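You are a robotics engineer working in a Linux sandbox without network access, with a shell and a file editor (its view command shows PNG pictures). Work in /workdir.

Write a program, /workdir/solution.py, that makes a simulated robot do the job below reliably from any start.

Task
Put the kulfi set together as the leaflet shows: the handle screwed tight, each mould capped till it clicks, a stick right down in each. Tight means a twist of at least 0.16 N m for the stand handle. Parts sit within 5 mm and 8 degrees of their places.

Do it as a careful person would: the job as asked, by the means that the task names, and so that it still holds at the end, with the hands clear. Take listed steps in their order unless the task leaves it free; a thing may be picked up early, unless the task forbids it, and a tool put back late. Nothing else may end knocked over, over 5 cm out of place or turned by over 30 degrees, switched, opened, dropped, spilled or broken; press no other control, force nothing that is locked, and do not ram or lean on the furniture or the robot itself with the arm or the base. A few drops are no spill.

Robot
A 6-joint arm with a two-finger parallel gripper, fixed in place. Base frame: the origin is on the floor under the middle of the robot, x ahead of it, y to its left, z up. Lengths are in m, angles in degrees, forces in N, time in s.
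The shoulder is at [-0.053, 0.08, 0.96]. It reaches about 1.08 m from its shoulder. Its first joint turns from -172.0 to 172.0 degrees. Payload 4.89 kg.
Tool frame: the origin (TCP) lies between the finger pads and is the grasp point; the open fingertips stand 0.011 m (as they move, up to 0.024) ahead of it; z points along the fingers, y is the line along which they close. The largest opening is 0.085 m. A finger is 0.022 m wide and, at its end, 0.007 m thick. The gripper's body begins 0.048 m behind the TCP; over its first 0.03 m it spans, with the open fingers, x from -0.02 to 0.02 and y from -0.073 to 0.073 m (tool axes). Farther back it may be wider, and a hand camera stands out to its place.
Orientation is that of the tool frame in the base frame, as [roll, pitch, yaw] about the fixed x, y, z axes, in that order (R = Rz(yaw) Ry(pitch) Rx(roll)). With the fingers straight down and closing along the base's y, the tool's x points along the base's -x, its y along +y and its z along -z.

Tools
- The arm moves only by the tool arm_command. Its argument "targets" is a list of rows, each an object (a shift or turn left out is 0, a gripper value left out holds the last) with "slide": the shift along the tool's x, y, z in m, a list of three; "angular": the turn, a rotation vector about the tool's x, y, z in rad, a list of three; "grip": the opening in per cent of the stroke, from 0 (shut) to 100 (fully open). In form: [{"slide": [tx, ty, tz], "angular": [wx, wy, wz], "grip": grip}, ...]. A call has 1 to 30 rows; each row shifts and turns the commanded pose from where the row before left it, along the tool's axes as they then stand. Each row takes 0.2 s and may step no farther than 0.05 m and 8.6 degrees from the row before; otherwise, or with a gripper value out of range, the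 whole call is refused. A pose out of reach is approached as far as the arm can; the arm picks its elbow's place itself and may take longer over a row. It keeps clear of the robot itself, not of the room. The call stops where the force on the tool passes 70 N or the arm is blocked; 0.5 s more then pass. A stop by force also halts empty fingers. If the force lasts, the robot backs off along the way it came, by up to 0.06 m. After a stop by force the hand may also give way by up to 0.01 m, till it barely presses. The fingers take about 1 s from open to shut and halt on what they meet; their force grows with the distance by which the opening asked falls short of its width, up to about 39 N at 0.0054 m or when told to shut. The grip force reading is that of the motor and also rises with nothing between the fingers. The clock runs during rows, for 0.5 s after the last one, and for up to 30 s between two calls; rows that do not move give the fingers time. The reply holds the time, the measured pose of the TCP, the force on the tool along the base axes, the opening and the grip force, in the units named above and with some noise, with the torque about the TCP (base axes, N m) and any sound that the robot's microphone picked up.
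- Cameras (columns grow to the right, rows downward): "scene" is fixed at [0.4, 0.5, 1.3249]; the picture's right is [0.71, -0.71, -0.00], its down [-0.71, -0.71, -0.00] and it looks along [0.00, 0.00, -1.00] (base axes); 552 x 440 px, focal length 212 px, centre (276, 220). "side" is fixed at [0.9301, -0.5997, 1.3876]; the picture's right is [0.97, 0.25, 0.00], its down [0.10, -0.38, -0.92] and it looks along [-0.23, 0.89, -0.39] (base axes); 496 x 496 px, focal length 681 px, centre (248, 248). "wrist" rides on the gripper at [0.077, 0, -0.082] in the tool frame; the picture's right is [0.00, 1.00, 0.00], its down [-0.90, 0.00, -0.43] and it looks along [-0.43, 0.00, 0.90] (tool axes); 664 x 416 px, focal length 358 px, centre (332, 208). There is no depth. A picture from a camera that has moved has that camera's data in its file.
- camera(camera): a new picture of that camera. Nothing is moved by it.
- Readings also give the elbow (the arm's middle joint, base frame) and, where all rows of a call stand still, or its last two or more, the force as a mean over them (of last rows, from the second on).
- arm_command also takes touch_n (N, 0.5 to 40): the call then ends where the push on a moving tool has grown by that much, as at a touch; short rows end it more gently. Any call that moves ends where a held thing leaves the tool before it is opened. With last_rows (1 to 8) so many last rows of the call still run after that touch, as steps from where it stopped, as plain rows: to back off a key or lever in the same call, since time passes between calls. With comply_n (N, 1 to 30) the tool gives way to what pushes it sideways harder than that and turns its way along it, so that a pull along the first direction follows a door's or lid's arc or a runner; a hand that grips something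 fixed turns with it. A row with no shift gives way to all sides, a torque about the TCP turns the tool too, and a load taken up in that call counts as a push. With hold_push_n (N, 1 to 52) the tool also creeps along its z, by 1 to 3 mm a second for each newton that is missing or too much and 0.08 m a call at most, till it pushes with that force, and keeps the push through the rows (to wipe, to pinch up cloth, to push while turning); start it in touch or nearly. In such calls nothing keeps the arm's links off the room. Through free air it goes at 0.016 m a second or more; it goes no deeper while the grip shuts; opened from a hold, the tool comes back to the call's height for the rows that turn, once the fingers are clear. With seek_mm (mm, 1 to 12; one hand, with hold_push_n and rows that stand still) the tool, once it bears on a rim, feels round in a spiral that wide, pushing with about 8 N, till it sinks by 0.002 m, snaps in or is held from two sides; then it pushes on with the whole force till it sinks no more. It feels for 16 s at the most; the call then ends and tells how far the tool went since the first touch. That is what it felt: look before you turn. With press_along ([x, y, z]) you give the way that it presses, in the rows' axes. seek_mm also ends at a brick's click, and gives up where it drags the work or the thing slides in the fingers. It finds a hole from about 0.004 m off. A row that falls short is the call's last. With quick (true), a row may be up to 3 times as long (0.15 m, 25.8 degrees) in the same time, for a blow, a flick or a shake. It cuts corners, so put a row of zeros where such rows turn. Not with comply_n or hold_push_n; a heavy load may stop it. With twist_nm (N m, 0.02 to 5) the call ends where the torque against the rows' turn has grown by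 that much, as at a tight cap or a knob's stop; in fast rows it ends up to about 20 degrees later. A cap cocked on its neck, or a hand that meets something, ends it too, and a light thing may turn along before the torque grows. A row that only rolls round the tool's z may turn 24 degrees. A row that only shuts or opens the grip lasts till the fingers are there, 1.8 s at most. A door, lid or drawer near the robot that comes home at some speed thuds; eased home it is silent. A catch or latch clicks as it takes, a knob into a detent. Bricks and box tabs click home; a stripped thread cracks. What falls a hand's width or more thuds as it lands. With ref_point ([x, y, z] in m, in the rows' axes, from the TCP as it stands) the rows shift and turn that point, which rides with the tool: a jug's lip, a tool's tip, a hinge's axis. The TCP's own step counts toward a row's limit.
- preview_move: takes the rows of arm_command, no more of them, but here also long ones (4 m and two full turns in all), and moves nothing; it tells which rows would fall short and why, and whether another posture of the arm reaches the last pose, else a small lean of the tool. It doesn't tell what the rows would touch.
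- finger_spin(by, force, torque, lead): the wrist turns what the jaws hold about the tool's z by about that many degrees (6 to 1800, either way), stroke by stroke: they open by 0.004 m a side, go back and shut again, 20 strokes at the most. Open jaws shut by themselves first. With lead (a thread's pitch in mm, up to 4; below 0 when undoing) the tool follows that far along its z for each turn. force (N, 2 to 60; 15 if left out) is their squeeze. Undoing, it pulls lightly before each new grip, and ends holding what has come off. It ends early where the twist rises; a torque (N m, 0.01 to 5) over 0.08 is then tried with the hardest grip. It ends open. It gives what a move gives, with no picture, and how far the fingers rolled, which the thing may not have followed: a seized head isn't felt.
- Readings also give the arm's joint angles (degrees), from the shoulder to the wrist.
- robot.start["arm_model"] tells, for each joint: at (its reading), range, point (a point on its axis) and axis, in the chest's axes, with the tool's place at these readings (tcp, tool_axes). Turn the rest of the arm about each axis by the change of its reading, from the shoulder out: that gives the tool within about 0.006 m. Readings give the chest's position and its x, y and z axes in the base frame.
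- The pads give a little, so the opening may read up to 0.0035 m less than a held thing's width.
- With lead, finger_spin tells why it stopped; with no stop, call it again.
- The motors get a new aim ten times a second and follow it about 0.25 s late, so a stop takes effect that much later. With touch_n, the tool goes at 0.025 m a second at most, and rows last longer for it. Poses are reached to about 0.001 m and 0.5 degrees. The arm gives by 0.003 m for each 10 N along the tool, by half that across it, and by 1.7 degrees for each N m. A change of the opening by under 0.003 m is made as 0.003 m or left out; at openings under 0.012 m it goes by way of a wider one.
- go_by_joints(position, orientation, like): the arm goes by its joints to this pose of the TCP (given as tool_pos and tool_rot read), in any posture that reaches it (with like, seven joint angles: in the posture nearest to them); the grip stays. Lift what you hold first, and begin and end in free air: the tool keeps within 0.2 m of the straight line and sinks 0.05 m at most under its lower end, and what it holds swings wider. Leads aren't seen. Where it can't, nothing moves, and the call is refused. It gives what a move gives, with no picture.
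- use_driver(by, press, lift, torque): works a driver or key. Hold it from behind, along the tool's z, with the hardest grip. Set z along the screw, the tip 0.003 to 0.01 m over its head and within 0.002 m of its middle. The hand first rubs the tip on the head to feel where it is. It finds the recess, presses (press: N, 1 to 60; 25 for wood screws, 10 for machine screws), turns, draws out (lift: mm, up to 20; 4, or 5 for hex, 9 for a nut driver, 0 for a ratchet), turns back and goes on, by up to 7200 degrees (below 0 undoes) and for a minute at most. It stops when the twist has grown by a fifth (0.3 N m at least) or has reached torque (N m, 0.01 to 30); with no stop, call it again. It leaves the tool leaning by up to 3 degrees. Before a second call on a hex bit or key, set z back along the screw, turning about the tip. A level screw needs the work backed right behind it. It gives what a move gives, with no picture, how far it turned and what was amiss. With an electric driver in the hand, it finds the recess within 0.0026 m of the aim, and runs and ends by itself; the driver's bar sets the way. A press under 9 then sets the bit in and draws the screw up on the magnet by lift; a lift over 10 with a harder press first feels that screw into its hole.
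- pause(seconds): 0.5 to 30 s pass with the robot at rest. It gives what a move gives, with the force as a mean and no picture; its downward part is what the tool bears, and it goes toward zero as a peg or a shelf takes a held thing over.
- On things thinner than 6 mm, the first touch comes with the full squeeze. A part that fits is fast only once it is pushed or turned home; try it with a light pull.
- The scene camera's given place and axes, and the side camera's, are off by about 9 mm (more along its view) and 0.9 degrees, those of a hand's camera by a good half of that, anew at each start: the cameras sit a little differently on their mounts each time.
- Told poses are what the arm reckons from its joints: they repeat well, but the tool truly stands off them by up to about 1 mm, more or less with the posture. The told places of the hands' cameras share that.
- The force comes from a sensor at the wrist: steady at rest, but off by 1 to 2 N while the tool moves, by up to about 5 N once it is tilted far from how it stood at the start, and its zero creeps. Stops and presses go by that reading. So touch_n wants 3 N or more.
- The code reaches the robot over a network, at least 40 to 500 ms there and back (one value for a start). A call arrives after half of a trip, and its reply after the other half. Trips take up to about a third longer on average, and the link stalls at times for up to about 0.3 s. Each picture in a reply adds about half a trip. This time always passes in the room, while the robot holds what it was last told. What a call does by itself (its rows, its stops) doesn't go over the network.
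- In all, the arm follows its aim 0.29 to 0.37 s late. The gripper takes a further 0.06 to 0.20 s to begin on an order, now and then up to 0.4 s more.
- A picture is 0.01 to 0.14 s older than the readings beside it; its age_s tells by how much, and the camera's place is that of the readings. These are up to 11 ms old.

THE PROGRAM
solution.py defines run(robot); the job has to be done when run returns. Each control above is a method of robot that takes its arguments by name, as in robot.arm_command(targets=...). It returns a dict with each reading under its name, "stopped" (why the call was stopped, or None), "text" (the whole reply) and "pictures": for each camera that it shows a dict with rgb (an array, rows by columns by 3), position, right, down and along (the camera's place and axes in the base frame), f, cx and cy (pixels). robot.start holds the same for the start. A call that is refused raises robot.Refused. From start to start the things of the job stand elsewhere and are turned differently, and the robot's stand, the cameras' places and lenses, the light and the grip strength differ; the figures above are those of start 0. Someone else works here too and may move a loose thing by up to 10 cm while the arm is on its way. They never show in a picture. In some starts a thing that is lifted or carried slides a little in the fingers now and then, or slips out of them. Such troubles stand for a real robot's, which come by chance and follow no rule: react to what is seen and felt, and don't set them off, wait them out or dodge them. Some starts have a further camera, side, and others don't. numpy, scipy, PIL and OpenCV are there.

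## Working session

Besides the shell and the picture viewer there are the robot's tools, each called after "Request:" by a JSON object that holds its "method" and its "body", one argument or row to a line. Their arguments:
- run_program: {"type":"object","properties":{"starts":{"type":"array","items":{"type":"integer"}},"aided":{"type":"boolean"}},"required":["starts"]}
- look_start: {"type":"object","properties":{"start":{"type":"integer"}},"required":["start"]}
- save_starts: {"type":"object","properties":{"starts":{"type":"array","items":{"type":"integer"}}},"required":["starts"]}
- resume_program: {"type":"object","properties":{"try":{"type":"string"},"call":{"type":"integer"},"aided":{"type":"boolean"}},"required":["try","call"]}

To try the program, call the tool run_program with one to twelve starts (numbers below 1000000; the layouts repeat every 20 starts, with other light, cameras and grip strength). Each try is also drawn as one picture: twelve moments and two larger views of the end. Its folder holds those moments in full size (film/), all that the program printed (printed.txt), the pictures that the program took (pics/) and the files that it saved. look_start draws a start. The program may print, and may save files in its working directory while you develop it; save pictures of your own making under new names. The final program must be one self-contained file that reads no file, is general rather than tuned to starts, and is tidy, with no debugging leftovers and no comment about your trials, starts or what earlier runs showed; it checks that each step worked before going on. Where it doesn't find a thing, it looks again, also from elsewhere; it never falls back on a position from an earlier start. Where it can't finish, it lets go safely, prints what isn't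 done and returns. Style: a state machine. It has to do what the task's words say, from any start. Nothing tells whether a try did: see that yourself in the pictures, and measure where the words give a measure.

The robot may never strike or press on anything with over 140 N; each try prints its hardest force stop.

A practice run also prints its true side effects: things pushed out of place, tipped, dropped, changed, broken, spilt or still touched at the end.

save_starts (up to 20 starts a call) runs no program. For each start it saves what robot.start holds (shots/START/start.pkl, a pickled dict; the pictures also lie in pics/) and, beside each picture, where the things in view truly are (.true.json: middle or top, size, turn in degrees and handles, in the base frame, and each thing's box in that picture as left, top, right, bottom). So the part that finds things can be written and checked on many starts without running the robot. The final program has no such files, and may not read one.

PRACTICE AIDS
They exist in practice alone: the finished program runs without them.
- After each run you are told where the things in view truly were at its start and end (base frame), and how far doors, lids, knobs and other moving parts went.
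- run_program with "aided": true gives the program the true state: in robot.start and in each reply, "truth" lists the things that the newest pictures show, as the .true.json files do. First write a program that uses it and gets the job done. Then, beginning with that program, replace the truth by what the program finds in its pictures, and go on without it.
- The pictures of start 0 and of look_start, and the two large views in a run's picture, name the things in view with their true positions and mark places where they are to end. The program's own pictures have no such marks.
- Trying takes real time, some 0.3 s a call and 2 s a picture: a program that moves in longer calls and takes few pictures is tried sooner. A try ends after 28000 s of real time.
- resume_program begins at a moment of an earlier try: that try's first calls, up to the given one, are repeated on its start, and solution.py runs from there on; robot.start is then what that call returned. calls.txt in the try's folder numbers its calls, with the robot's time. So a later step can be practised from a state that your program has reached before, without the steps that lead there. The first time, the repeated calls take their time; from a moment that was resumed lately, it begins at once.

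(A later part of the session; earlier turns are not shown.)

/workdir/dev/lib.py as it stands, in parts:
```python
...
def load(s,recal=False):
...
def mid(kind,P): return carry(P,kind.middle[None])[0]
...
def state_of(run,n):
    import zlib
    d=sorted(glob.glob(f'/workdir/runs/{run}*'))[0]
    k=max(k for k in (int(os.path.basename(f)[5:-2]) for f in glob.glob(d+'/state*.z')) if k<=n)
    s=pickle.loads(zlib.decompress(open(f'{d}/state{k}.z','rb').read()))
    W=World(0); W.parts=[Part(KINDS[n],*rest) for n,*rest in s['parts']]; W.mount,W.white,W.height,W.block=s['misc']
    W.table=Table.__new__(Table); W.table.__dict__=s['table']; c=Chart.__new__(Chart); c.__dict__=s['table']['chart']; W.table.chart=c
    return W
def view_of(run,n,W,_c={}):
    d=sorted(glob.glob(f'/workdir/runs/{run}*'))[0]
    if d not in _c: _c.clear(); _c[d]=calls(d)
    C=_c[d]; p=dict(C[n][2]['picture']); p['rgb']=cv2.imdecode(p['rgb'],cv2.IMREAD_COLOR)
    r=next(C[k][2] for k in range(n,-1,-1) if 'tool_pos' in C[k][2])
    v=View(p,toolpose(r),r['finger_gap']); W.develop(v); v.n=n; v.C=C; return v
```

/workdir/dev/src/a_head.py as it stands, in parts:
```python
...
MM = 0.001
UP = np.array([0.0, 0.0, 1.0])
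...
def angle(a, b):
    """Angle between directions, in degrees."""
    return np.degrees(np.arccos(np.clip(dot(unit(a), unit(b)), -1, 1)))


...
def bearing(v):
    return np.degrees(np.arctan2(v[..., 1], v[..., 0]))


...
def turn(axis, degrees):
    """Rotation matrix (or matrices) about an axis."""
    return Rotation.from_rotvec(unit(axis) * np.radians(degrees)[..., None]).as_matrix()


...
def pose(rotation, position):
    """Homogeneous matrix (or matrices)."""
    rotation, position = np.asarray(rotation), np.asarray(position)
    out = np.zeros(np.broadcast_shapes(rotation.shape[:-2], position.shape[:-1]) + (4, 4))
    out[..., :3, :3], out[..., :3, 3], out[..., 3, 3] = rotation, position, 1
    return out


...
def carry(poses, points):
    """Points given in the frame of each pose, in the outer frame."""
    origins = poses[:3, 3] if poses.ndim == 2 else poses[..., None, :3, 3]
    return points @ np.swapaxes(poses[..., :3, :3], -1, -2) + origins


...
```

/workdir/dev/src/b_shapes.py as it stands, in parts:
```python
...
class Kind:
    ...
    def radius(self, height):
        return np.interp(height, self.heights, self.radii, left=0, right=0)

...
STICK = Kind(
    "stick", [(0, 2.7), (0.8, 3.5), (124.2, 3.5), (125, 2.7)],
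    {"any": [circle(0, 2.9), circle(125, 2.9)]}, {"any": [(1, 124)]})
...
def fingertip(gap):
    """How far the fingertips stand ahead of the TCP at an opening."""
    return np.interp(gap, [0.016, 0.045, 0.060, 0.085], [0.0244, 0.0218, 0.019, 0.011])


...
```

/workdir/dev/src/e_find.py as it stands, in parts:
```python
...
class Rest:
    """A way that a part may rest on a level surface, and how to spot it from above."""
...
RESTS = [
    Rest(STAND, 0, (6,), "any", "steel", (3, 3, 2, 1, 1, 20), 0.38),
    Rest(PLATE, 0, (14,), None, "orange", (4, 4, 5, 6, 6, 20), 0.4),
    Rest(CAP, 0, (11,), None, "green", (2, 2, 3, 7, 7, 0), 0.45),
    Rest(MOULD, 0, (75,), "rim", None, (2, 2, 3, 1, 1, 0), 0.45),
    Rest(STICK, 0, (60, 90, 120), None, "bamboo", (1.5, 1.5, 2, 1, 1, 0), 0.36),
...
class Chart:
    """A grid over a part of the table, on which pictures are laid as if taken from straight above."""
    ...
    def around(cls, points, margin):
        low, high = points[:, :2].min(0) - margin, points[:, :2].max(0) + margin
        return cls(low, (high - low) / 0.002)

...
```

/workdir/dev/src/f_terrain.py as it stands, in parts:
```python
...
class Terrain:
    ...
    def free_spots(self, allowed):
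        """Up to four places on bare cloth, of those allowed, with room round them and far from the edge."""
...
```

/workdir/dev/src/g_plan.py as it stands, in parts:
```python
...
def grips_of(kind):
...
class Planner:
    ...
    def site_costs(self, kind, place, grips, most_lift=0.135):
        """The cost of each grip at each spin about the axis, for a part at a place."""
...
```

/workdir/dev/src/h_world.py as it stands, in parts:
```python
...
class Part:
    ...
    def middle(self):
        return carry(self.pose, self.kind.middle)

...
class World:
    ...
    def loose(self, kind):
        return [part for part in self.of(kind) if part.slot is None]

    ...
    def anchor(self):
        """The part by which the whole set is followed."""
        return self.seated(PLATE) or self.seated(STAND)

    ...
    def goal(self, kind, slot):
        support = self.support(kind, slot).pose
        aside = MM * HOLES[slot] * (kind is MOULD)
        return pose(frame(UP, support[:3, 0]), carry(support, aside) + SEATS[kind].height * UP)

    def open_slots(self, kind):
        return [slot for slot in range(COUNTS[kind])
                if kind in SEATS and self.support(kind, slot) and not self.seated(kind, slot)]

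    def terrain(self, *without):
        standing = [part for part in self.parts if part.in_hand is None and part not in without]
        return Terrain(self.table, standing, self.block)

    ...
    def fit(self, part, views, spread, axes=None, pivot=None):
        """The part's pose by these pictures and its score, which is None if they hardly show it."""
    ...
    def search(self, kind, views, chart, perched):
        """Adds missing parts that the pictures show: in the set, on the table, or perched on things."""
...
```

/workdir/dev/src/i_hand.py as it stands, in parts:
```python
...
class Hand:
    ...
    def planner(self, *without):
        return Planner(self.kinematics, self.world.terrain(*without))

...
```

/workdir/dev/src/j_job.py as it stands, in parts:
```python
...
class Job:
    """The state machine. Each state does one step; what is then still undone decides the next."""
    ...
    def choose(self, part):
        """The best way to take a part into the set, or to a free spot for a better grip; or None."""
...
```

Request:
{"method": "resume_program", "body": {
  "try": "034_start52343",
  "call": 361
}}

```text
start 52343: the program ran to its end; ended at 786 s after 54 calls; force stops 0; side effects: kulfi stick3 is still touched; picture: runs/038_start52343/film.png
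truly, at the start (base frame, m): kulfi stand middle [0.416, 0.702, 0.796], turned -163.0 degrees; mould plate middle [0.049, 0.947, 0.783], turned 25.0 degrees; kulfi mould middle [0.644, 0.408, 0.805], turned -102.0 degrees; bamboo stick middle [0.17, 0.781, 0.83], turned -48.0 degrees; kulfi mould middle [0.666, 0.472, 0.805], turned -41.0 degrees; bamboo stick middle [0.199, 0.808, 0.83], turned -48.0 degrees; kulfi mould middle [0.715, 0.54, 0.805], turned 2.0 degrees; bamboo stick middle [0.229, 0.834, 0.83], turned -48.0 degrees; kulfi mould middle [0.676, 0.326, 0.805], turned 9.0 degrees; bamboo stick middle [0.195, 0.753, 0.83], turned -48.0 degrees; kulfi mould middle [0.776, 0.363, 0.776], turned 57.0 degrees; bamboo stick middle [0.225, 0.779, 0.83], turned -48.0 degrees; kulfi mould middle [0.769, 0.478, 0.805], turned -41.0 degrees; bamboo stick middle [0.254, 0.806, 0.83], turned -48.0 degrees; stand handle middle [0.315, 0.904, 0.778], turned -49.0 degrees; mould cap middle [0.507, 0.515, 0.779], turned -41.0 degrees
truly, at the end (base frame, m): kulfi stand middle [0.416, 0.702, 0.796], turned -163.0 degrees; mould plate middle [0.416, 0.702, 0.811], turned -44.0 degrees; kulfi mould middle [0.368, 0.746, 0.804], turned -129.0 degrees; bamboo stick middle [0.17, 0.781, 0.83], turned -48.0 degrees; kulfi mould middle [0.43, 0.766, 0.804], turned -37.0 degrees; bamboo stick middle [0.199, 0.808, 0.83], turned -48.0 degrees; kulfi mould middle [0.478, 0.72, 0.804], turned 127.0 degrees; bamboo stick middle [0.229, 0.834, 0.83], turned -48.0 degrees; kulfi mould middle [0.352, 0.684, 0.804], turned 44.0 degrees; bamboo stick middle [0.804, 0.243, 0.792], turned -180.0 degrees; kulfi mould middle [0.401, 0.637, 0.804], turned -172.0 degrees; bamboo stick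 middle [0.478, 0.719, 0.833], turned -57.0 degrees; kulfi mould middle [0.463, 0.657, 0.804], turned -49.0 degrees; bamboo stick middle [0.43, 0.765, 0.833], turned -58.0 degrees; stand handle middle [0.416, 0.702, 0.87], turned -41.0 degrees; mould cap middle [0.368, 0.746, 0.845], turned -7.0 degrees
stick: the stick can't be set down as it is held
```

```bash
cd /workdir/runs/038_start52343; cut -c1-250 log.txt | head -150
```

```text
   # STATE RECOVER
1 arm_command 3  [0.3791, 0.7144, 0.9639] j6 -71.8 F [-0.5, 0.6, 0.6] Mz 0.01 g 0.0 32.8 t 694.7  
2 camera 
3 arm_command 10  [0.353, 0.713, 0.9638] j6 0.1 F [-0.4, 0.9, -0.2] Mz 0.01 g 0.0 33.2 t 697.9  
4 arm_command 2  [0.353, 0.713, 0.9636] j6 0.0 F [-0.3, 0.7, -0.1] Mz 0.01 g 0.0 33.0 t 699.1  
5 camera 
6 arm_command 10  [0.3442, 0.7368, 0.9631] j6 71.5 F [-0.5, 0.8, 0.1] Mz 0.0 g 0.0 32.9 t 702.3  
7 arm_command 2  [0.3442, 0.7368, 0.9632] j6 71.5 F [-0.8, 0.4, 0.1] Mz -0.01 g 0.0 33.3 t 703.4  
8 camera 
   # refit plate 0 3 0.4877062035360639 [0.409 0.232 0.057] [-0.051 -0.009 -2.267]
   # refit stick 0 3 0.07916575207127506 [0.015 1.239 0.116] [-0.013  0.018 -0.   ]
   # refit stick 3 3 0.2567923693753891 [-0.49 -1.18 -0.  ] [ 0.005 -0.009 -0.   ]
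   # refit stick 4 3 0.12976924734934767 [-0.01   0.536  2.493] [ 0.01   0.016 -0.   ]
   # refit stick 5 3 0.12315179148270314 [ 0.358 -1.183 -0.916] [ 0.006 -0.007 -0.   ]
   # search stick 1 [(0.04, 88, array([0.298, 0.722, 0.775]))]
   # STATE STICK
9 arm_command 3  [0.3028, 0.7222, 0.9008] j6 59.8 F [-0.7, 0.6, 0.5] Mz 0.01 g 0.0 33.0 t 706.8  
10 camera 
11 arm_command 2  [0.3027, 0.7222, 0.9008] j6 59.9 F [-0.9, 0.6, 0.4] Mz 0.02 g 0.0 33.6 t 708.4  
12 arm_command 17  [0.2961, 0.7256, 0.9006] j6 -59.8 F [-0.6, 0.4, 0.0] Mz 0.01 g 0.0 33.4 t 712.5  
13 camera 
   # refit stick None 2 0.47503518002446443 [-1.246 -1.48   0.921] [-5.161 -1.193  0.088]
   # way stick [0.299 0.726 0.778] cost 8.541231624003878 slot None width 0.007 pitch 89.99999999999999 tilts [3.0025658106564608, 0.0]
14 arm_command 6  [0.2958, 0.7273, 0.9009] j6 -96.8 F [-0.7, 0.4, -0.1] Mz 0.02 g 0.0 33.2 t 719.2  
15 arm_command 1  [0.2959, 0.7273, 0.9009] j6 -96.8 F [-0.8, 0.7, 0.0] Mz 0.01 g 0.016 0.1 t 720.5  
16 arm_command 3  [0.296, 0.7275, 0.8452] j6 -96.8 F [-0.8, 0.4, 0.5] Mz 0.03 g 0.016 0.0 t 721.8  
17 camera 
   # refit stick None 1 0.5630616450831502 [0.081 1.456 0.013] [ 4.781  0.015 -0.265]
18 arm_command 11 {'touch_n': 4} [0.2954, 0.723, 0.8004] j6 -92.1 F [-0.3, 0.6, 0.5] Mz 0.03 g 0.016 0.1 t 725.1  
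   # reached stick [-0.436 -0.328 -0.176]
19 camera 
   # refit stick None 1 0.43551089039100155 [-0.261 -0.597 -0.061] [-2.062 -0.064  0.119]
20 arm_command 3 {'touch_n': 3} [0.2953, 0.723, 0.7943] j6 -92.1 F [-0.8, 0.3, 0.5] Mz 0.04 g 0.016 0.1 t 726.9  
21 arm_command 1  [0.2953, 0.723, 0.7944] j6 -92.1 F [-0.6, 0.3, 0.5] Mz 0.05 g 0.0065 39.5 t 728.4  
22 arm_command 7  [0.2956, 0.723, 0.879] j6 -92.1 F [-0.4, 0.7, 0.0] Mz -0.01 g 0.0065 39.9 t 730.6  
23 arm_command 2  [0.2954, 0.7232, 0.9093] j6 -92.1 F [-0.8, 0.5, -0.7] Mz 0.01 g 0.0065 39.0 t 731.9  
24 arm_command 15  [0.4089, 0.5477, 0.9094] j6 0.6 F [-0.8, 0.6, 0.5] Mz 0.0 g 0.0065 39.4 t 735.6  
25 arm_command 5  [0.4092, 0.5479, 0.8119] j6 0.5 F [-0.9, 0.8, -0.1] Mz 0.02 g 0.0065 39.2 t 737.4  
26 camera 
   # held stick [0.298 0.318 0.446 0.442] [ 1.334 -0.353  3.124] [0.087 2.184 0.017]
   # offer [0. 0. 0.]
27 arm_command 2  [0.4106, 0.5492, 0.7977] j6 0.4 F [-0.6, 0.6, 0.4] Mz 0.01 g 0.0065 39.7 t 739.0  
28 arm_command 5 {'touch_n': 5.0} [0.4107, 0.5495, 0.7931] j6 0.4 F [-0.8, 0.0, 0.6] Mz 0.02 g 0.0065 39.2 t 740.3 stopped in row 3: the force on the tool changed by as much as was asked; the commanded pose now lies on the ro 
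   # lowered stick 5.0 True [-0.145 -0.422  5.281]
29 arm_command 1  [0.4107, 0.5495, 0.7931] j6 0.4 F [-0.7, 0.2, 0.4] Mz 0.03 g 0.0167 0.2 t 741.4  
30 arm_command 4  [0.4125, 0.5511, 0.838] j6 0.4 F [-0.9, 0.5, -0.2] Mz -0.01 g 0.0167 0.0 t 743.0  
31 arm_command 5  [0.4122, 0.5508, 0.9721] j6 0.4 F [-0.8, 0.4, 0.2] Mz 0.0 g 0.0167 0.1 t 744.9  
32 arm_command 10  [0.3882, 0.5563, 0.9725] j6 72.0 F [-0.8, 0.6, 0.4] Mz 0.01 g 0.0167 0.1 t 747.6  
33 camera 
34 arm_command 10  [0.3937, 0.5319, 0.9722] j6 0.2 F [-0.5, 0.6, 0.2] Mz 0.02 g 0.0167 0.1 t 750.8  
35 arm_command 2  [0.3937, 0.5319, 0.9721] j6 0.3 F [-0.5, 0.7, 0.3] Mz 0.02 g 0.0167 0.0 t 751.9  
36 camera 
37 arm_command 10  [0.4177, 0.5281, 0.9724] j6 -71.9 F [-1.0, 0.7, 0.2] Mz 0.02 g 0.0167 0.0 t 755.1  
38 camera 
   # refit plate 0 3 0.4497195817261521 [-0.274 -0.421 -0.051] [0.008 0.017 0.291]
   # refit stick 0 3 0.16486656706681582 [-0.664  0.086 -0.5  ] [-0.005 -0.009  0.   ]
   # refit stick 3 3 0.01787939869151324 [ 0.07  -0.007  0.001] [ 0.001  0.001 -0.   ]
   # refit stick 4 3 0.1067236690479063 [-0.242  0.244 -0.08 ] [ 0.002  0.003 -0.   ]
   # refit stick 5 3 0.1896111096251528 [-2.03   1.037 -0.507] [-0.02  -0.029  0.   ]
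   # search stick 1 [(0.29, 90, array([0.417, 0.55 , 0.766])), (0.16, 90, array([0.428, 0.562, 0.766])), (0.1, 90, array([0.399, 0.532, 0.766])), (0.08, 89, array([0.447, 0.581, 0.766]))]
   # STATE STICK
39 arm_command 4  [0.4162, 0.5542, 0.8914] j6 -59.7 F [-0.7, 0.4, 0.6] Mz 0.02 g 0.0167 0.0 t 759.3  
40 camera 
41 arm_command 2  [0.4163, 0.5543, 0.8917] j6 -59.7 F [-0.9, 0.4, 0.4] Mz 0.02 g 0.0167 0.1 t 760.9  
42 arm_command 16  [0.4214, 0.5492, 0.8911] j6 59.8 F [-1.2, 0.6, -0.2] Mz 0.01 g 0.0167 0.0 t 764.8  
43 camera 
   # refit stick None 2 0.6866298208017109 [-0.341 -0.689  0.476] [-0.014 -0.228 -0.   ]
   # way stick [0.417 0.55  0.767] cost 8.706812852749152 slot None width 0.007 pitch 90.00000000000001 tilts [0.012278564291219093, 0.0]
44 arm_command 9  [0.3862, 0.5186, 0.8917] j6 -0.5 F [-0.8, 0.3, 0.0] Mz 0.02 g 0.0167 0.0 t 771.4  
45 arm_command 3  [0.3863, 0.5186, 0.8351] j6 -0.5 F [-1.1, 0.0, 0.8] Mz 0.04 g 0.0167 0.1 t 772.7  
46 camera 
   # refit stick None 1 0.6300842904803595 [-0.451  0.058  0.762] [0.039 0.763 0.002]
47 arm_command 10 {'touch_n': 4} [0.3864, 0.5187, 0.7899] j6 -0.5 F [-0.9, -0.2, 0.7] Mz 0.03 g 0.0167 0.0 t 775.8  
   # reached stick [ 0.186 -0.094 -0.353]
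48 camera 
   # refit stick None 1 0.6355871382314828 [ 0.799  0.573 -0.079] [-0.02  -0.038 -0.   ]
49 arm_command 3 {'touch_n': 3} [0.3862, 0.5188, 0.7847] j6 -0.5 F [-0.8, 0.6, 0.9] Mz 0.02 g 0.0167 0.1 t 777.6 stopped in row 3: the force on the tool changed by as much as was asked; the commanded pose now lies on the ro 
50 arm_command 1  [0.3861, 0.5188, 0.7847] j6 -0.5 F [-0.8, 0.6, 1.1] Mz 0.02 g 0.0068 39.9 t 779.0  
51 arm_command 3  [0.386, 0.5188, 0.8045] j6 -0.5 F [-0.8, 0.6, 0.3] Mz -0.01 g 0.0068 40.5 t 780.4  
52 arm_command 2  [0.386, 0.5186, 0.8127] j6 -0.5 F [-0.9, 0.7, 0.1] Mz 0.01 g 0.0068 40.5 t 781.7  
53 arm_command 18  [0.8039, 0.2864, 0.8128] j6 101.3 F [-1.0, 0.8, 0.3] Mz 0.01 g 0.0068 40.5 t 786.2  
54 camera 
   # held stick [0.53  0.523 0.628 0.607] [-1.26  -0.009 -2.187] [-0.178  3.366 -0.004]
   # offer [0. 0. 0.]
   # SETBACK the stick can't be set down as it is held
   # STATE RECOVER
```

```bash
cd /workdir/dev; cp final_v1.py ../solution.py; ls ../runs/038_start52343; cat lib.py | head -60; grep -l "state" t*.py e*.py | head; tail -30 t51.py
```

```text
calls.pkl
calls.txt
film
film.png
log.txt
pics
printed.txt
solution.py
state38.z
state54.z
state8.z
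import sys,glob,pickle,time,os
from data import *
for f in sorted(glob.glob('/workdir/dev/src/*.py')): exec(compile(open(f).read(),f,'exec'))
def rundir(s): return sorted(glob.glob(f'/workdir/runs/*_start{s}'))[-1] if not isinstance(s,str) else '/workdir/runs/'+s
def toolpose(r): return pose(Rotation.from_euler('xyz',r['tool_rot'],degrees=True).as_matrix(),r['tool_pos'])
def load(s,recal=False):
    d=rundir(s); C=calls(d); P=pics(d,C); V=[]
    for p in P:
        v=View(p,toolpose(p['arm']),p['arm']['finger_gap']); v.tag=p['tag']; v.n=p['n']; v.truth=p['truth']; V.append(v)
    f=d+'/cal.pkl'
    if recal or not os.path.exists(f): pickle.dump(calibrate(V,0.76),open(f,'wb'))
    M,h=pickle.load(open(f,'rb'))
    W=white_of([v for v in V if v.tag.startswith('survey')])
    for v in V: v.mount(M); v.develop(W)
    T={}
    for v in V:
        for t in v.truth or []:
            L=T.setdefault(t['name'],[])
            if not any(np.linalg.norm(np.array(t['centre'])-o['centre'])<0.015 for o in L): L.append(t)
    return V,h,T,M,C[0][2]
def patch(v,c,half,s=4,ex=None,ey=None):
    "picture resampled on a plane through c; s px per mm"
    a=(np.arange(int(2*half*s))+.5)/s-half
    if ex is None: ex,ey=np.array([1.,0,0]),np.array([0,1.,0])
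    X=np.asarray(c)+MM*(a[None,:,None]*ex-a[:,None,None]*ey)
    return cv2.remap(v.rgb,v.project(X).astype(np.float32),None,cv2.INTER_CUBIC)

def overlay(v,items,c=None,half=60,zoom=4):
    "crop round c with model edges drawn"
    uv=v.project(np.asarray(c)); hp=half*MM*v.focal/norm(v.eye-c); n=int(half*2*zoom); k=n/(2*hp)
    A=np.array([[k,0,n/2-k*uv[0]],[0,k,n/2-k*uv[1]]]); im=cv2.warpAffine(v.rgb,A,(n,n),flags=cv2.INTER_CUBIC)
    for kind,P in items:
        for cue,p,t in kind.edges(carry(inverse(P),v.eye[None])[0]):
            p=carry(P,p); p=p[v.sees(p)]
            for q in v.project(p)@A[:,:2].T+A[:,2]: cv2.circle(im,(int(q[0]*16),int(q[1]*16)),14,(255,0,255) if cue=='any' else (0,255,255),-1,cv2.LINE_AA,4)
    return im
def mid(kind,P): return carry(P,kind.middle[None])[0]
NAMES={'stand':'kulfi stand','plate':'mould plate','handle':'stand handle','mould':'kulfi mould','cap':'mould cap','stick':'bamboo stick'}
import builtins
builtins.LOG=lambda *a:None
np.set_printoptions(suppress=True,linewidth=250,precision=3)
KINDS={k.name:k for k in COUNTS}
def world_of(s):
    parts,tb,block,h=pickle.load(open(f'/workdir/v/w{s}.pkl','rb')); W=World(h); W.block=block
    W.parts=[Part(KINDS[n],P,sl) for n,P,sl in parts]
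    W.table=Table.__new__(Table); W.table.__dict__=tb; c=Chart.__new__(Chart); c.__dict__=tb['chart']; W.table.chart=c
    return W,Kinematics(pickle.load(open(f'/workdir/shots/{s%20}/start.pkl','rb')))
def run_views(d,recal=False):
    d=sorted(glob.glob(f'/workdir/runs/{d}*'))[0]; C=calls(d); V=[]
    for p in pics(d,C):
        v=View(p,toolpose(p['arm']),p['arm']['finger_gap']); v.n=p['n']; v.truth=p['truth']; v.arm=p['arm']; V.append(v)
    f=d+'/cal.pkl'
    if recal or not os.path.exists(f): pickle.dump(calibrate(V[:18],0.76),open(f,'wb'))
    M,h=pickle.load(open(f,'rb')); W=white_of(V[:18])
    for v in V: v.mount(M); v.develop(W)
    return {v.n:v for v in V},h,C

def state_of(run,n):
    import zlib
    d=sorted(glob.glob(f'/workdir/runs/{run}*'))[0]
t30.py
t32.py
t35.py
t36.py
t37.py
t38.py
t40.py
t41.py
t42.py
t43.py
from lib import *
for run,n in (('027_start409',46),('029_start405',54)):
    W=state_of(run,n); C=calls('/workdir/runs/'+run); base=np.array([-.053,.08,0])
    V=[view_of(run,k,W) for k in range(1,40) if C[k][0]=='camera']
    W2=state_of(run,126 if n==46 else 135); 
    P=Part(PLATE,pose(np.eye(3),[-0.019,0.909,0.772] if n==46 else [-0.023,0.965,0.772]))
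    for v in V:
        c=v.on_level(v.centre,W.height); print(round(bearing(v.tool[:3,3]-base)),round(bearing(c-base)),round(norm((c-base)[:2]),2),round(P.shown(v),2),end=' | ')
    print()
```

```bash
cd /workdir/dev; sed -n 58,100p lib.py; cat > t52.py <<'EOF'
from lib import *
import zlib
def job_of(run,n,layout):
    W=state_of(run,n)
    class R: start=pickle.load(open(f'/workdir/shots/{layout}/start.pkl','rb')); Refused=KeyError
    J=Job(R); J.world=J.hand.world=W; return J
if __name__=='__main__':
  J=job_of('038',38,3); W=J.world
  part=[p for p in W.loose(STICK) if p.pose[2,2]<0.9][0]
  print(part.middle, bearing(part.pose[:3,2]), 'base',J.kinematics.base, 'set',W.anchor.middle)
  pl=J.hand.planner(part); goals=[(W.goal(STICK,s),s) for s in W.open_slots(STICK)]
  G=grips_of(STICK); first=pl.site_costs(STICK,part.pose,G).min(1)
  ends=np.array([pl.site_costs(STICK,g,G).min(1) for g,_ in goals]).T
  for g,f,e in zip(G,first,ends):
    if np.isfinite(f) or np.isfinite(e).any(): print(round(angle(g.tool[:3,2],-UP)*np.sign(-g.tool[0,2]+1e-9)), carry(g.tool,fingertip(.007)*UP)/MM, round(f,1), e)
  t=time.time(); w=J.choose(part); print(time.time()-t,w.cost,w.slot,mid(STICK,w.end),bearing(w.end[:3,2]))
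  print(list(pl.terrain.free_spots(lambda at: abs(J.kinematics.radius(at) - 0.71) < 0.14)))
EOF
python t52.py
```

```text
def state_of(run,n):
    import zlib
    d=sorted(glob.glob(f'/workdir/runs/{run}*'))[0]
    k=max(k for k in (int(os.path.basename(f)[5:-2]) for f in glob.glob(d+'/state*.z')) if k<=n)
    s=pickle.loads(zlib.decompress(open(f'{d}/state{k}.z','rb').read()))
    W=World(0); W.parts=[Part(KINDS[n],*rest) for n,*rest in s['parts']]; W.mount,W.white,W.height,W.block=s['misc']
    W.table=Table.__new__(Table); W.table.__dict__=s['table']; c=Chart.__new__(Chart); c.__dict__=s['table']['chart']; W.table.chart=c
    return W
def view_of(run,n,W,_c={}):
    d=sorted(glob.glob(f'/workdir/runs/{run}*'))[0]
    if d not in _c: _c.clear(); _c[d]=calls(d)
    C=_c[d]; p=dict(C[n][2]['picture']); p['rgb']=cv2.imdecode(p['rgb'],cv2.IMREAD_COLOR)
    r=next(C[k][2] for k in range(n,-1,-1) if 'tool_pos' in C[k][2])
    v=View(p,toolpose(r),r['finger_gap']); W.develop(v); v.n=n; v.C=C; return v
[0.417 0.55  0.766] 45.698123816082024 base [ 0.06 -0.    0.96] set [0.417 0.701 0.813]
85 [ -0.441   0.    102.982] inf [4.907   inf   inf 4.625]
80 [ 0.51   0.    99.014] inf [4.265   inf   inf 4.062]
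75 [ 1.447  0.    97.8  ] inf [3.232 3.231 3.233 3.003]
70 [ 2.362  0.    97.332] inf [2.72  2.925 2.927 2.716]
65 [ 3.249  0.    97.205] inf [2.454 2.621 2.596 2.446]
35 [ -5.162   0.    105.628] inf [0.916 0.956 0.922 0.919]
30 [ -4.5     0.    105.206] inf [0.783 0.819 0.789 0.798]
25 [ -3.804   0.    104.843] inf [0.67  0.712 0.681 0.699]
20 [ -3.078   0.    104.543] inf [0.578 0.624 0.568 0.564]
15 [ -2.329   0.    104.307] inf [0.498 0.548 0.494 0.49 ]
10 [ -1.563   0.    104.137] inf [0.448 0.476 0.44  0.44 ]
5 [ -0.784   0.    104.034] inf [0.423 0.425 0.41  0.41 ]
0 [  0.   0. 104.] inf [0.415 0.408 0.4   0.4  ]
-5 [  0.784   0.    104.034] inf [0.421 0.423 0.41  0.41 ]
-10 [  1.563   0.    104.137] inf [0.448 0.458 0.44  0.44 ]
-15 [  2.329   0.    104.307] inf [0.495 0.503 0.49  0.49 ]
-20 [  3.078   0.    104.543] inf [0.563 0.574 0.56  0.56 ]
-25 [  3.804   0.    104.843] inf [0.653 0.659 0.65  0.65 ]
-30 [  4.5     0.    105.206] inf [0.761 0.766 0.76  0.76 ]
-35 [  5.162   0.    105.628] inf [0.89  0.893 0.89  0.89 ]
-65 [-3.249  0.    97.205] inf [2.44 2.44 2.44 2.44]
-65 [-3.249  0.    10.205] 1.0 [inf inf inf inf]
-70 [-2.362  0.    97.332] inf [2.71 2.71 2.71 2.71]
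-70 [-2.362  0.    10.332] 0.9 [inf inf inf inf]
-75 [-1.447  0.    97.8  ] inf [3. 3. 3. 3.]
-75 [-1.447  0.    10.8  ] 0.8 [inf inf inf inf]
-80 [-0.51   0.    99.014] inf [4.666   inf   inf 4.642]
-80 [-0.51   0.    55.014] 1.5 [inf inf inf inf]
-80 [-0.51   0.    12.014] 0.8 [inf inf inf inf]
-85 [  0.441   0.    102.982] inf [6.01    inf   inf 5.823]
-85 [ 0.441  0.    58.982] 0.8 [inf inf inf inf]
-85 [ 0.441  0.    15.982] 0.4 [inf inf inf inf]
-90 [ 1.4  0.  62. ] 0.8 [inf inf inf inf]
-90 [ 1.4  0.  19. ] 0.4 [inf inf inf inf]
-95 [ 0.441  0.    65.018] 0.8 [inf inf inf inf]
-95 [ 0.441  0.    22.018] 0.4 [inf inf inf inf]
-100 [-0.51   0.    68.986] 0.8 [inf inf inf inf]
-100 [-0.51   0.    25.986] 0.8 [inf inf inf inf]
-105 [-1.447  0.    70.2  ] 0.8 [inf inf inf inf]
-105 [-1.447  0.    27.2  ] 0.8 [inf inf inf inf]
-110 [-2.362  0.    70.668] 0.9 [inf inf inf inf]
-110 [-2.362  0.    27.668] 0.9 [inf inf inf inf]
-115 [-3.249  0.    70.795] 1.0 [inf inf inf inf]
-115 [-3.249  0.    27.795] 1.0 [inf inf inf inf]
3.4823641777038574 8.706875220163228 None [0.804 0.242 0.766] -90.00000000000001
[array([0.804, 0.242, 0.762]), array([0.264, 0.707, 0.762]), array([0.409, 0.547, 0.762])]
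```

```bash
cd /workdir/dev/src; sed -n 75,160p e_find.py; cat d_fit.py
```

```text
    def window(self, view, height):
        """The part of this chart that a view shows, and its place in this chart's arrays."""
        corners = np.array([[0, 0], [1, 0], [0, 1], [1, 1]]) * view.grey.shape[::-1]
        rows, columns = self.index(view.on_level(corners, height))
        part = Chart(self.place(columns.min(), rows.min(), 0), (np.ptp(columns) + 1, np.ptp(rows) + 1))
        return part, np.s_[rows.min():rows.max() + 1, columns.min():columns.max() + 1]

    def lay(self, view, image, height):
        """An image of a view, as it would lie on the level at this height."""
        grid = np.column_stack([[self.cell, 0, 0], [0, self.cell, 0], [*self.low, height] - view.eye])
        lens = np.array([[view.focal, 0, view.centre[0]], [0, view.focal, view.centre[1]], [0, 0, 1]])
        return cv2.warpPerspective(image, lens @ view.pose[:3, :3].T @ grid, self.size,
                                   flags=cv2.INTER_LINEAR | cv2.WARP_INVERSE_MAP)


class Finder:
    """Lists the places where parts may be, from several pictures at once."""

    def __init__(self, views, chart, surfaces):
        self.views, self.chart, self.surfaces = views, chart, surfaces

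    def fused(self, rest, surface):
        """Edge grain and colour at a rest's levels, as the mean over the pictures of each cell."""
        count, edges, tinted = self.chart.blank() + 0.6, self.chart.blank(2), self.chart.blank()
        for view, level in itertools.product(self.views, rest.levels):
            height = surface + MM * level
            part, where = self.chart.window(view, height)
            clear = cv2.erode(part.lay(view, view.clear, height), np.ones((3, 3)))
            count[where] += clear
            if rest.colour:
                tinted[where] += clear * part.lay(view, view.layer(tint, rest.colour), height)
            if rest.cue:
                field = grain(part.finer().lay(view, view.colour, height), rest.cue)
                field /= (cv2.magnitude(*cv2.split(field)) + 0.025)[..., None]
                edges[where] += clear[..., None] * cv2.resize(field, part.size, interpolation=cv2.INTER_AREA)
        return cv2.GaussianBlur(edges / count[..., None], (0, 0), 0.6), tinted / count

    def stencils(self, rest, direction):
        """What the grain and the colour look like round a part that rests this way."""
        kind, place = rest.kind, resting(rest.kind, rest.tilt, np.zeros(3), direction)
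        half = int(max(kind.width, kind.length * rest.lying) * 0.6 / self.chart.cell) + 5
        patch = Chart([-half * self.chart.cell] * 2, [2 * half + 1] * 2)
        edges, body = patch.blank(2), patch.blank()
        for cue, points, tangents in kind.edges(carry(inverse(place), np.array([0.001, 0, 5]))):
            points, tangents = carry(place, points), tangents @ place[:3, :3].T
            near = (abs(points[:, 2] - MM * rest.levels[0]) < 0.015) & (cue == rest.cue)
            np.add.at(edges, patch.index(points[near]), -doubled(tangents[near]))
        skin = kind.skin(0.001)
        if kind is MOULD and rest.lying:    # polished steel shows streaks along its length
            lengthwise = unit(0.1 * unit(skin * [1, 1, 0]) + UP) @ place[:3, :3].T
            np.add.at(edges, patch.index(carry(place, skin)), -0.012 * doubled(lengthwise))
        if kind is HANDLE:                  # only its knob is black
            skin = skin[skin[:, 2] > 0.074]
        body[patch.index(carry(place, skin))] = 1
        rim = cv2.dilate(body, np.ones((7, 7))) - cv2.dilate(body, np.ones((3, 3)))
        return edges / max(norm(edges).sum(), 1e-9), body / body.sum() - 0.5 * rim / rim.sum()

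    def candidates(self, rest, count):
        """The likeliest places and directions, best first."""
        best, choice = self.chart.blank(), self.chart.blank()
        for surface in self.surfaces:
            edges, tinted = self.fused(rest, surface)
            for direction in range(0, 360, 8 if rest.lying else 360):
                lines, body = self.stencils(rest, direction)
                score = 0.25 * cv2.filter2D(tinted, -1, body)
                for k in range(2 if rest.cue else 0):
                    score += cv2.filter2D(edges[..., k], -1, lines[..., k])
                choice[score > best] = direction
                best = np.maximum(best, score)
        apart = int(max(0.6 * rest.kind.width, 0.015) / self.chart.cell)
        for _ in range(count):
            row, column = np.unravel_index(best.argmax(), best.shape)
            if best[row, column] < 0.05:
                return
            yield self.chart.place(column, row, 0), float(choice[row, column])
            cv2.circle(best, (int(column), int(row)), apart, 0, -1)


# ---------------------------------------------------------------- fitting a shape to pictures

class EdgeFit:
    """Moves a part's shape until its edges lie on those in the pictures.

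    The spread says how far it may shift (mm) along and turn (degrees) about the given axes.
    """

    STEP = 0.5      # pixels between the samples across an edge

    def __init__(self, kind, views, spread, axes, blockers=(), pivot=None):
        self.kind, self.views, self.axes, self.blockers = kind, views, axes, blockers
        self.pivot = kind.middle if pivot is None else pivot
        self.count = 0      # edge points in view
        self.spread = np.r_[MM * np.array(spread[:3]), np.radians(spread[3:])]
        self.random = np.random.default_rng(0)

    def moved(self, place, x):
        x = x * self.spread
        middle = carry(place, self.pivot)
        rotation = Rotation.from_rotvec(self.axes @ x[3:]).as_matrix()
        return pose(rotation, middle - rotation @ middle + self.axes @ x[:3]) @ place

    def probe(self, place, scale):
        """For each edge point, its shift in pixels with each motion and the edge strength across it."""
        middle = carry(place, self.pivot)
        lines = []
        for view in self.views:
            for cue, points, tangents in self.kind.edges(carry(inverse(place), view.eye)):
                points, tangents = carry(place, points), tangents @ place[:3, :3].T
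                keep = view.sees(points)
                for other in self.blockers:
                    local = inverse(other.pose)
                    keep[keep] = ~other.kind.hides(carry(local, points[keep]), carry(local, view.eye))
                points, pixels = points[keep], view.project(points[keep])
                along = unit(view.project(points + 1e-4 * tangents[keep]) - pixels)
                normals = along[:, ::-1] * [-1, 1]
                motions = [*self.axes.T] + [np.cross(axis, points - middle) for axis in self.axes.T]
                shifts = np.stack([dot(view.project(points + 1e-4 * motion) - pixels, normals)
                                   for motion in motions], -1) * 1e4 * self.spread
                lines.append((view.layer(grain, cue), view.clear, pixels, normals, shifts))
        shifts = np.concatenate([line[-1] for line in lines] or [np.zeros((0, 6))])
        self.count = len(shifts)
        if self.count < 12:
            return None
        reach = min(70, 4 + 2.2 * scale * np.percentile(norm(shifts), 90))
        across = self.STEP * np.arange(-int(reach / self.STEP), int(reach / self.STEP) + 1)
        strength = []
        for field, clear, pixels, normals, _ in lines:
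            spots = pixels[:, None] + across[:, None] * normals[:, None]
            strength.append(dot(sample(field, spots), doubled(normals)[:, None]) * sample(clear, spots))
        return shifts, np.concatenate(strength)

    def search(self, shifts, strength, scale):
        """The best motion, by ever narrower random draws on ever sharper edges."""
        thin = slice(None, None, len(shifts) // 700 + 1)
        shifts, strength = shifts[thin], soften(strength[thin])
        width = strength.shape[1]
        rows = np.arange(len(shifts)) * width
        sway = np.median(norm(shifts))
        best = np.zeros((1, 6))
        for count in (900, 400, 300, 200):
            blur = max(0.6, 0.22 * scale * sway) / self.STEP
            smooth = (ndimage.gaussian_filter1d(strength, blur, mode="constant")
                      - 0.7 * ndimage.gaussian_filter1d(strength, 3 * blur, mode="constant"))
            draws = np.concatenate([best, best[self.random.integers(len(best), size=count)]
                                    + scale * self.random.normal(size=(count, 6))])
            columns = np.clip(draws @ shifts.T / self.STEP + width / 2, 0, width - 1).astype(int)
            scores = smooth.ravel()[rows + columns].mean(1)
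            best = draws[np.argsort(-scores * (1 - 0.01 * dot(draws, draws)))[:8]]
            scale *= 0.45
        return best[0]

    def polish(self, shifts, strength, total):
        """Least squares on the nearest strong edges; gives the motion and the share of edges found."""
        left, centre, right = strength[:, :-2], strength[:, 1:-1], strength[:, 2:]
        weight = soften(centre) * ((centre > left) & (centre >= right) & (centre > 0))
        offset = self.STEP * (np.arange(centre.shape[1]) - centre.shape[1] // 2
                              + (right - left) / np.maximum(2 * (2 * centre - left - right), 1e-9))
        x = np.zeros(6)
        for tolerance in (1.4, 1.1, 0.8, 0.8):
            pull = weight * np.exp(-0.5 * ((offset - (shifts @ x)[:, None]) / tolerance) ** 2)
            chosen = np.arange(len(pull)), pull.argmax(1)
            trust, aim = pull[chosen], offset[chosen]
            weighted = shifts.T * trust ** 2
            x = np.linalg.solve(weighted @ shifts + 2 * np.eye(6), weighted @ aim - 2 * total)
        return x, trust.mean()

    def run(self, place):
        """The fitted pose and its score, from 0 to 1."""
        total, score = np.zeros(6), 0.0
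        for scale, coarse in ((1, True), (0.25, True), (0, False), (0, False)):
            probed = self.probe(place, scale)
            if probed is None:
                return place, 0.0
            if coarse:
                x = self.search(*probed, scale)
            else:
                x, score = self.polish(*probed, total)
            place, total = self.moved(place, x), total + x
        return place, score
```

```bash
cd /workdir/dev; cat > t53.py <<'EOF'
from t52 import *
J=job_of('038',8,3); W=J.world
part=[p for p in W.loose(STICK) if p.pose[2,2]<0.9][0]
V=[view_of('038',n,W) for n in (10,13)]; V3=[view_of('038',n,W) for n in (2,5,8)]
P0=part.pose
for views in (V,V3,V+V3):
  print(len(views))
  for lean in (0,-10,10,-20,20):
    for spread in ((3,2,3,0,3,4),(6,3,6,0,7,4)):
        part.pose=P0
        if lean:
            axis=P0[:3,2]*np.sign(lean); low=part.middle-axis*STICK.length/2
            R=turn(np.cross(axis,UP),np.array(float(abs(lean)))); part.pose=pose(R,low-R@low)@P0
        t=time.time(); P,s=W.fit(part,views,spread); print(lean,spread,round(s or 0,3),mid(STICK,P),round(angle(P[:3,2],UP)),round(time.time()-t,2))
part.pose=P0; W.parts.remove(part)
builtins.LOG=print
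RESTS.append(Rest(STICK, 73, (20,), None, "bamboo", (4, 3, 5, 0, 7, 4), 0.42))
W.search(STICK,V3,Chart.around(part.middle[None],0.22),False)
EOF
python t53.py
```

```text
2
0 (3, 2, 3, 0, 3, 4) 0.475 [0.299 0.726 0.778] 87 0.05
0 (6, 3, 6, 0, 7, 4) 0.718 [0.291 0.727 0.788] 69 0.04
-10 (3, 2, 3, 0, 3, 4) 0.402 [0.298 0.725 0.788] 97 0.03
-10 (6, 3, 6, 0, 7, 4) 0.442 [0.292 0.727 0.788] 90 0.03
10 (3, 2, 3, 0, 3, 4) 0.639 [0.296 0.725 0.789] 75 0.03
10 (6, 3, 6, 0, 7, 4) 0.723 [0.291 0.727 0.79 ] 68 0.03
-20 (3, 2, 3, 0, 3, 4) 0.387 [0.301 0.722 0.797] 107 0.03
-20 (6, 3, 6, 0, 7, 4) 0.401 [0.295 0.725 0.796] 94 0.03
20 (3, 2, 3, 0, 3, 4) 0.711 [0.295 0.725 0.793] 66 0.03
20 (6, 3, 6, 0, 7, 4) 0.735 [0.294 0.726 0.791] 65 0.04
3
0 (3, 2, 3, 0, 3, 4) 0.448 [0.299 0.722 0.777] 87 0.06
0 (6, 3, 6, 0, 7, 4) 0.659 [0.289 0.728 0.791] 65 0.05
-10 (3, 2, 3, 0, 3, 4) 0.417 [0.301 0.721 0.785] 96 0.05
-10 (6, 3, 6, 0, 7, 4) 0.415 [0.3   0.722 0.785] 92 0.05
10 (3, 2, 3, 0, 3, 4) 0.587 [0.295 0.725 0.793] 69 0.05
10 (6, 3, 6, 0, 7, 4) 0.654 [0.294 0.725 0.794] 65 0.05
-20 (3, 2, 3, 0, 3, 4) 0.341 [0.3   0.722 0.795] 108 0.05
-20 (6, 3, 6, 0, 7, 4) 0.394 [0.3   0.722 0.788] 98 0.05
20 (3, 2, 3, 0, 3, 4) 0.651 [0.294 0.725 0.794] 65 0.05
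20 (6, 3, 6, 0, 7, 4) 0.649 [0.294 0.725 0.794] 65 0.05
5
0 (3, 2, 3, 0, 3, 4) 0.366 [0.299 0.726 0.778] 87 0.08
0 (6, 3, 6, 0, 7, 4) 0.672 [0.289 0.728 0.79 ] 66 0.07
-10 (3, 2, 3, 0, 3, 4) 0.316 [0.3   0.724 0.789] 97 0.08
-10 (6, 3, 6, 0, 7, 4) 0.672 [0.289 0.727 0.791] 66 0.08
10 (3, 2, 3, 0, 3, 4) 0.638 [0.291 0.726 0.792] 68 0.07
10 (6, 3, 6, 0, 7, 4) 0.695 [0.288 0.728 0.79 ] 65 0.08
-20 (3, 2, 3, 0, 3, 4) 0.278 [0.301 0.721 0.799] 107 0.08
-20 (6, 3, 6, 0, 7, 4) 0.348 [0.302 0.722 0.797] 93 0.08
20 (3, 2, 3, 0, 3, 4) 0.664 [0.294 0.725 0.793] 65 0.08
20 (6, 3, 6, 0, 7, 4) 0.695 [0.288 0.728 0.79 ] 65 0.08
refit stick 0 3 0.07916575207127506 [0.015 1.239 0.116] [-0.013  0.018 -0.   ]
refit stick 3 3 0.2567923693753891 [-0.49 -1.18 -0.  ] [ 0.005 -0.009 -0.   ]
refit stick 4 3 0.12976924734934767 [-0.01   0.536  2.493] [ 0.01   0.016 -0.   ]
refit stick 5 3 0.12315179148270314 [ 0.358 -1.183 -0.916] [ 0.006 -0.007 -0.   ]
search stick 1 [(np.float64(0.27), 65, array([0.288, 0.728, 0.791])), (np.float64(0.23), 65, array([0.308, 0.719, 0.801])), (np.float64(0.04), 88, array([0.298, 0.722, 0.775]))]
```

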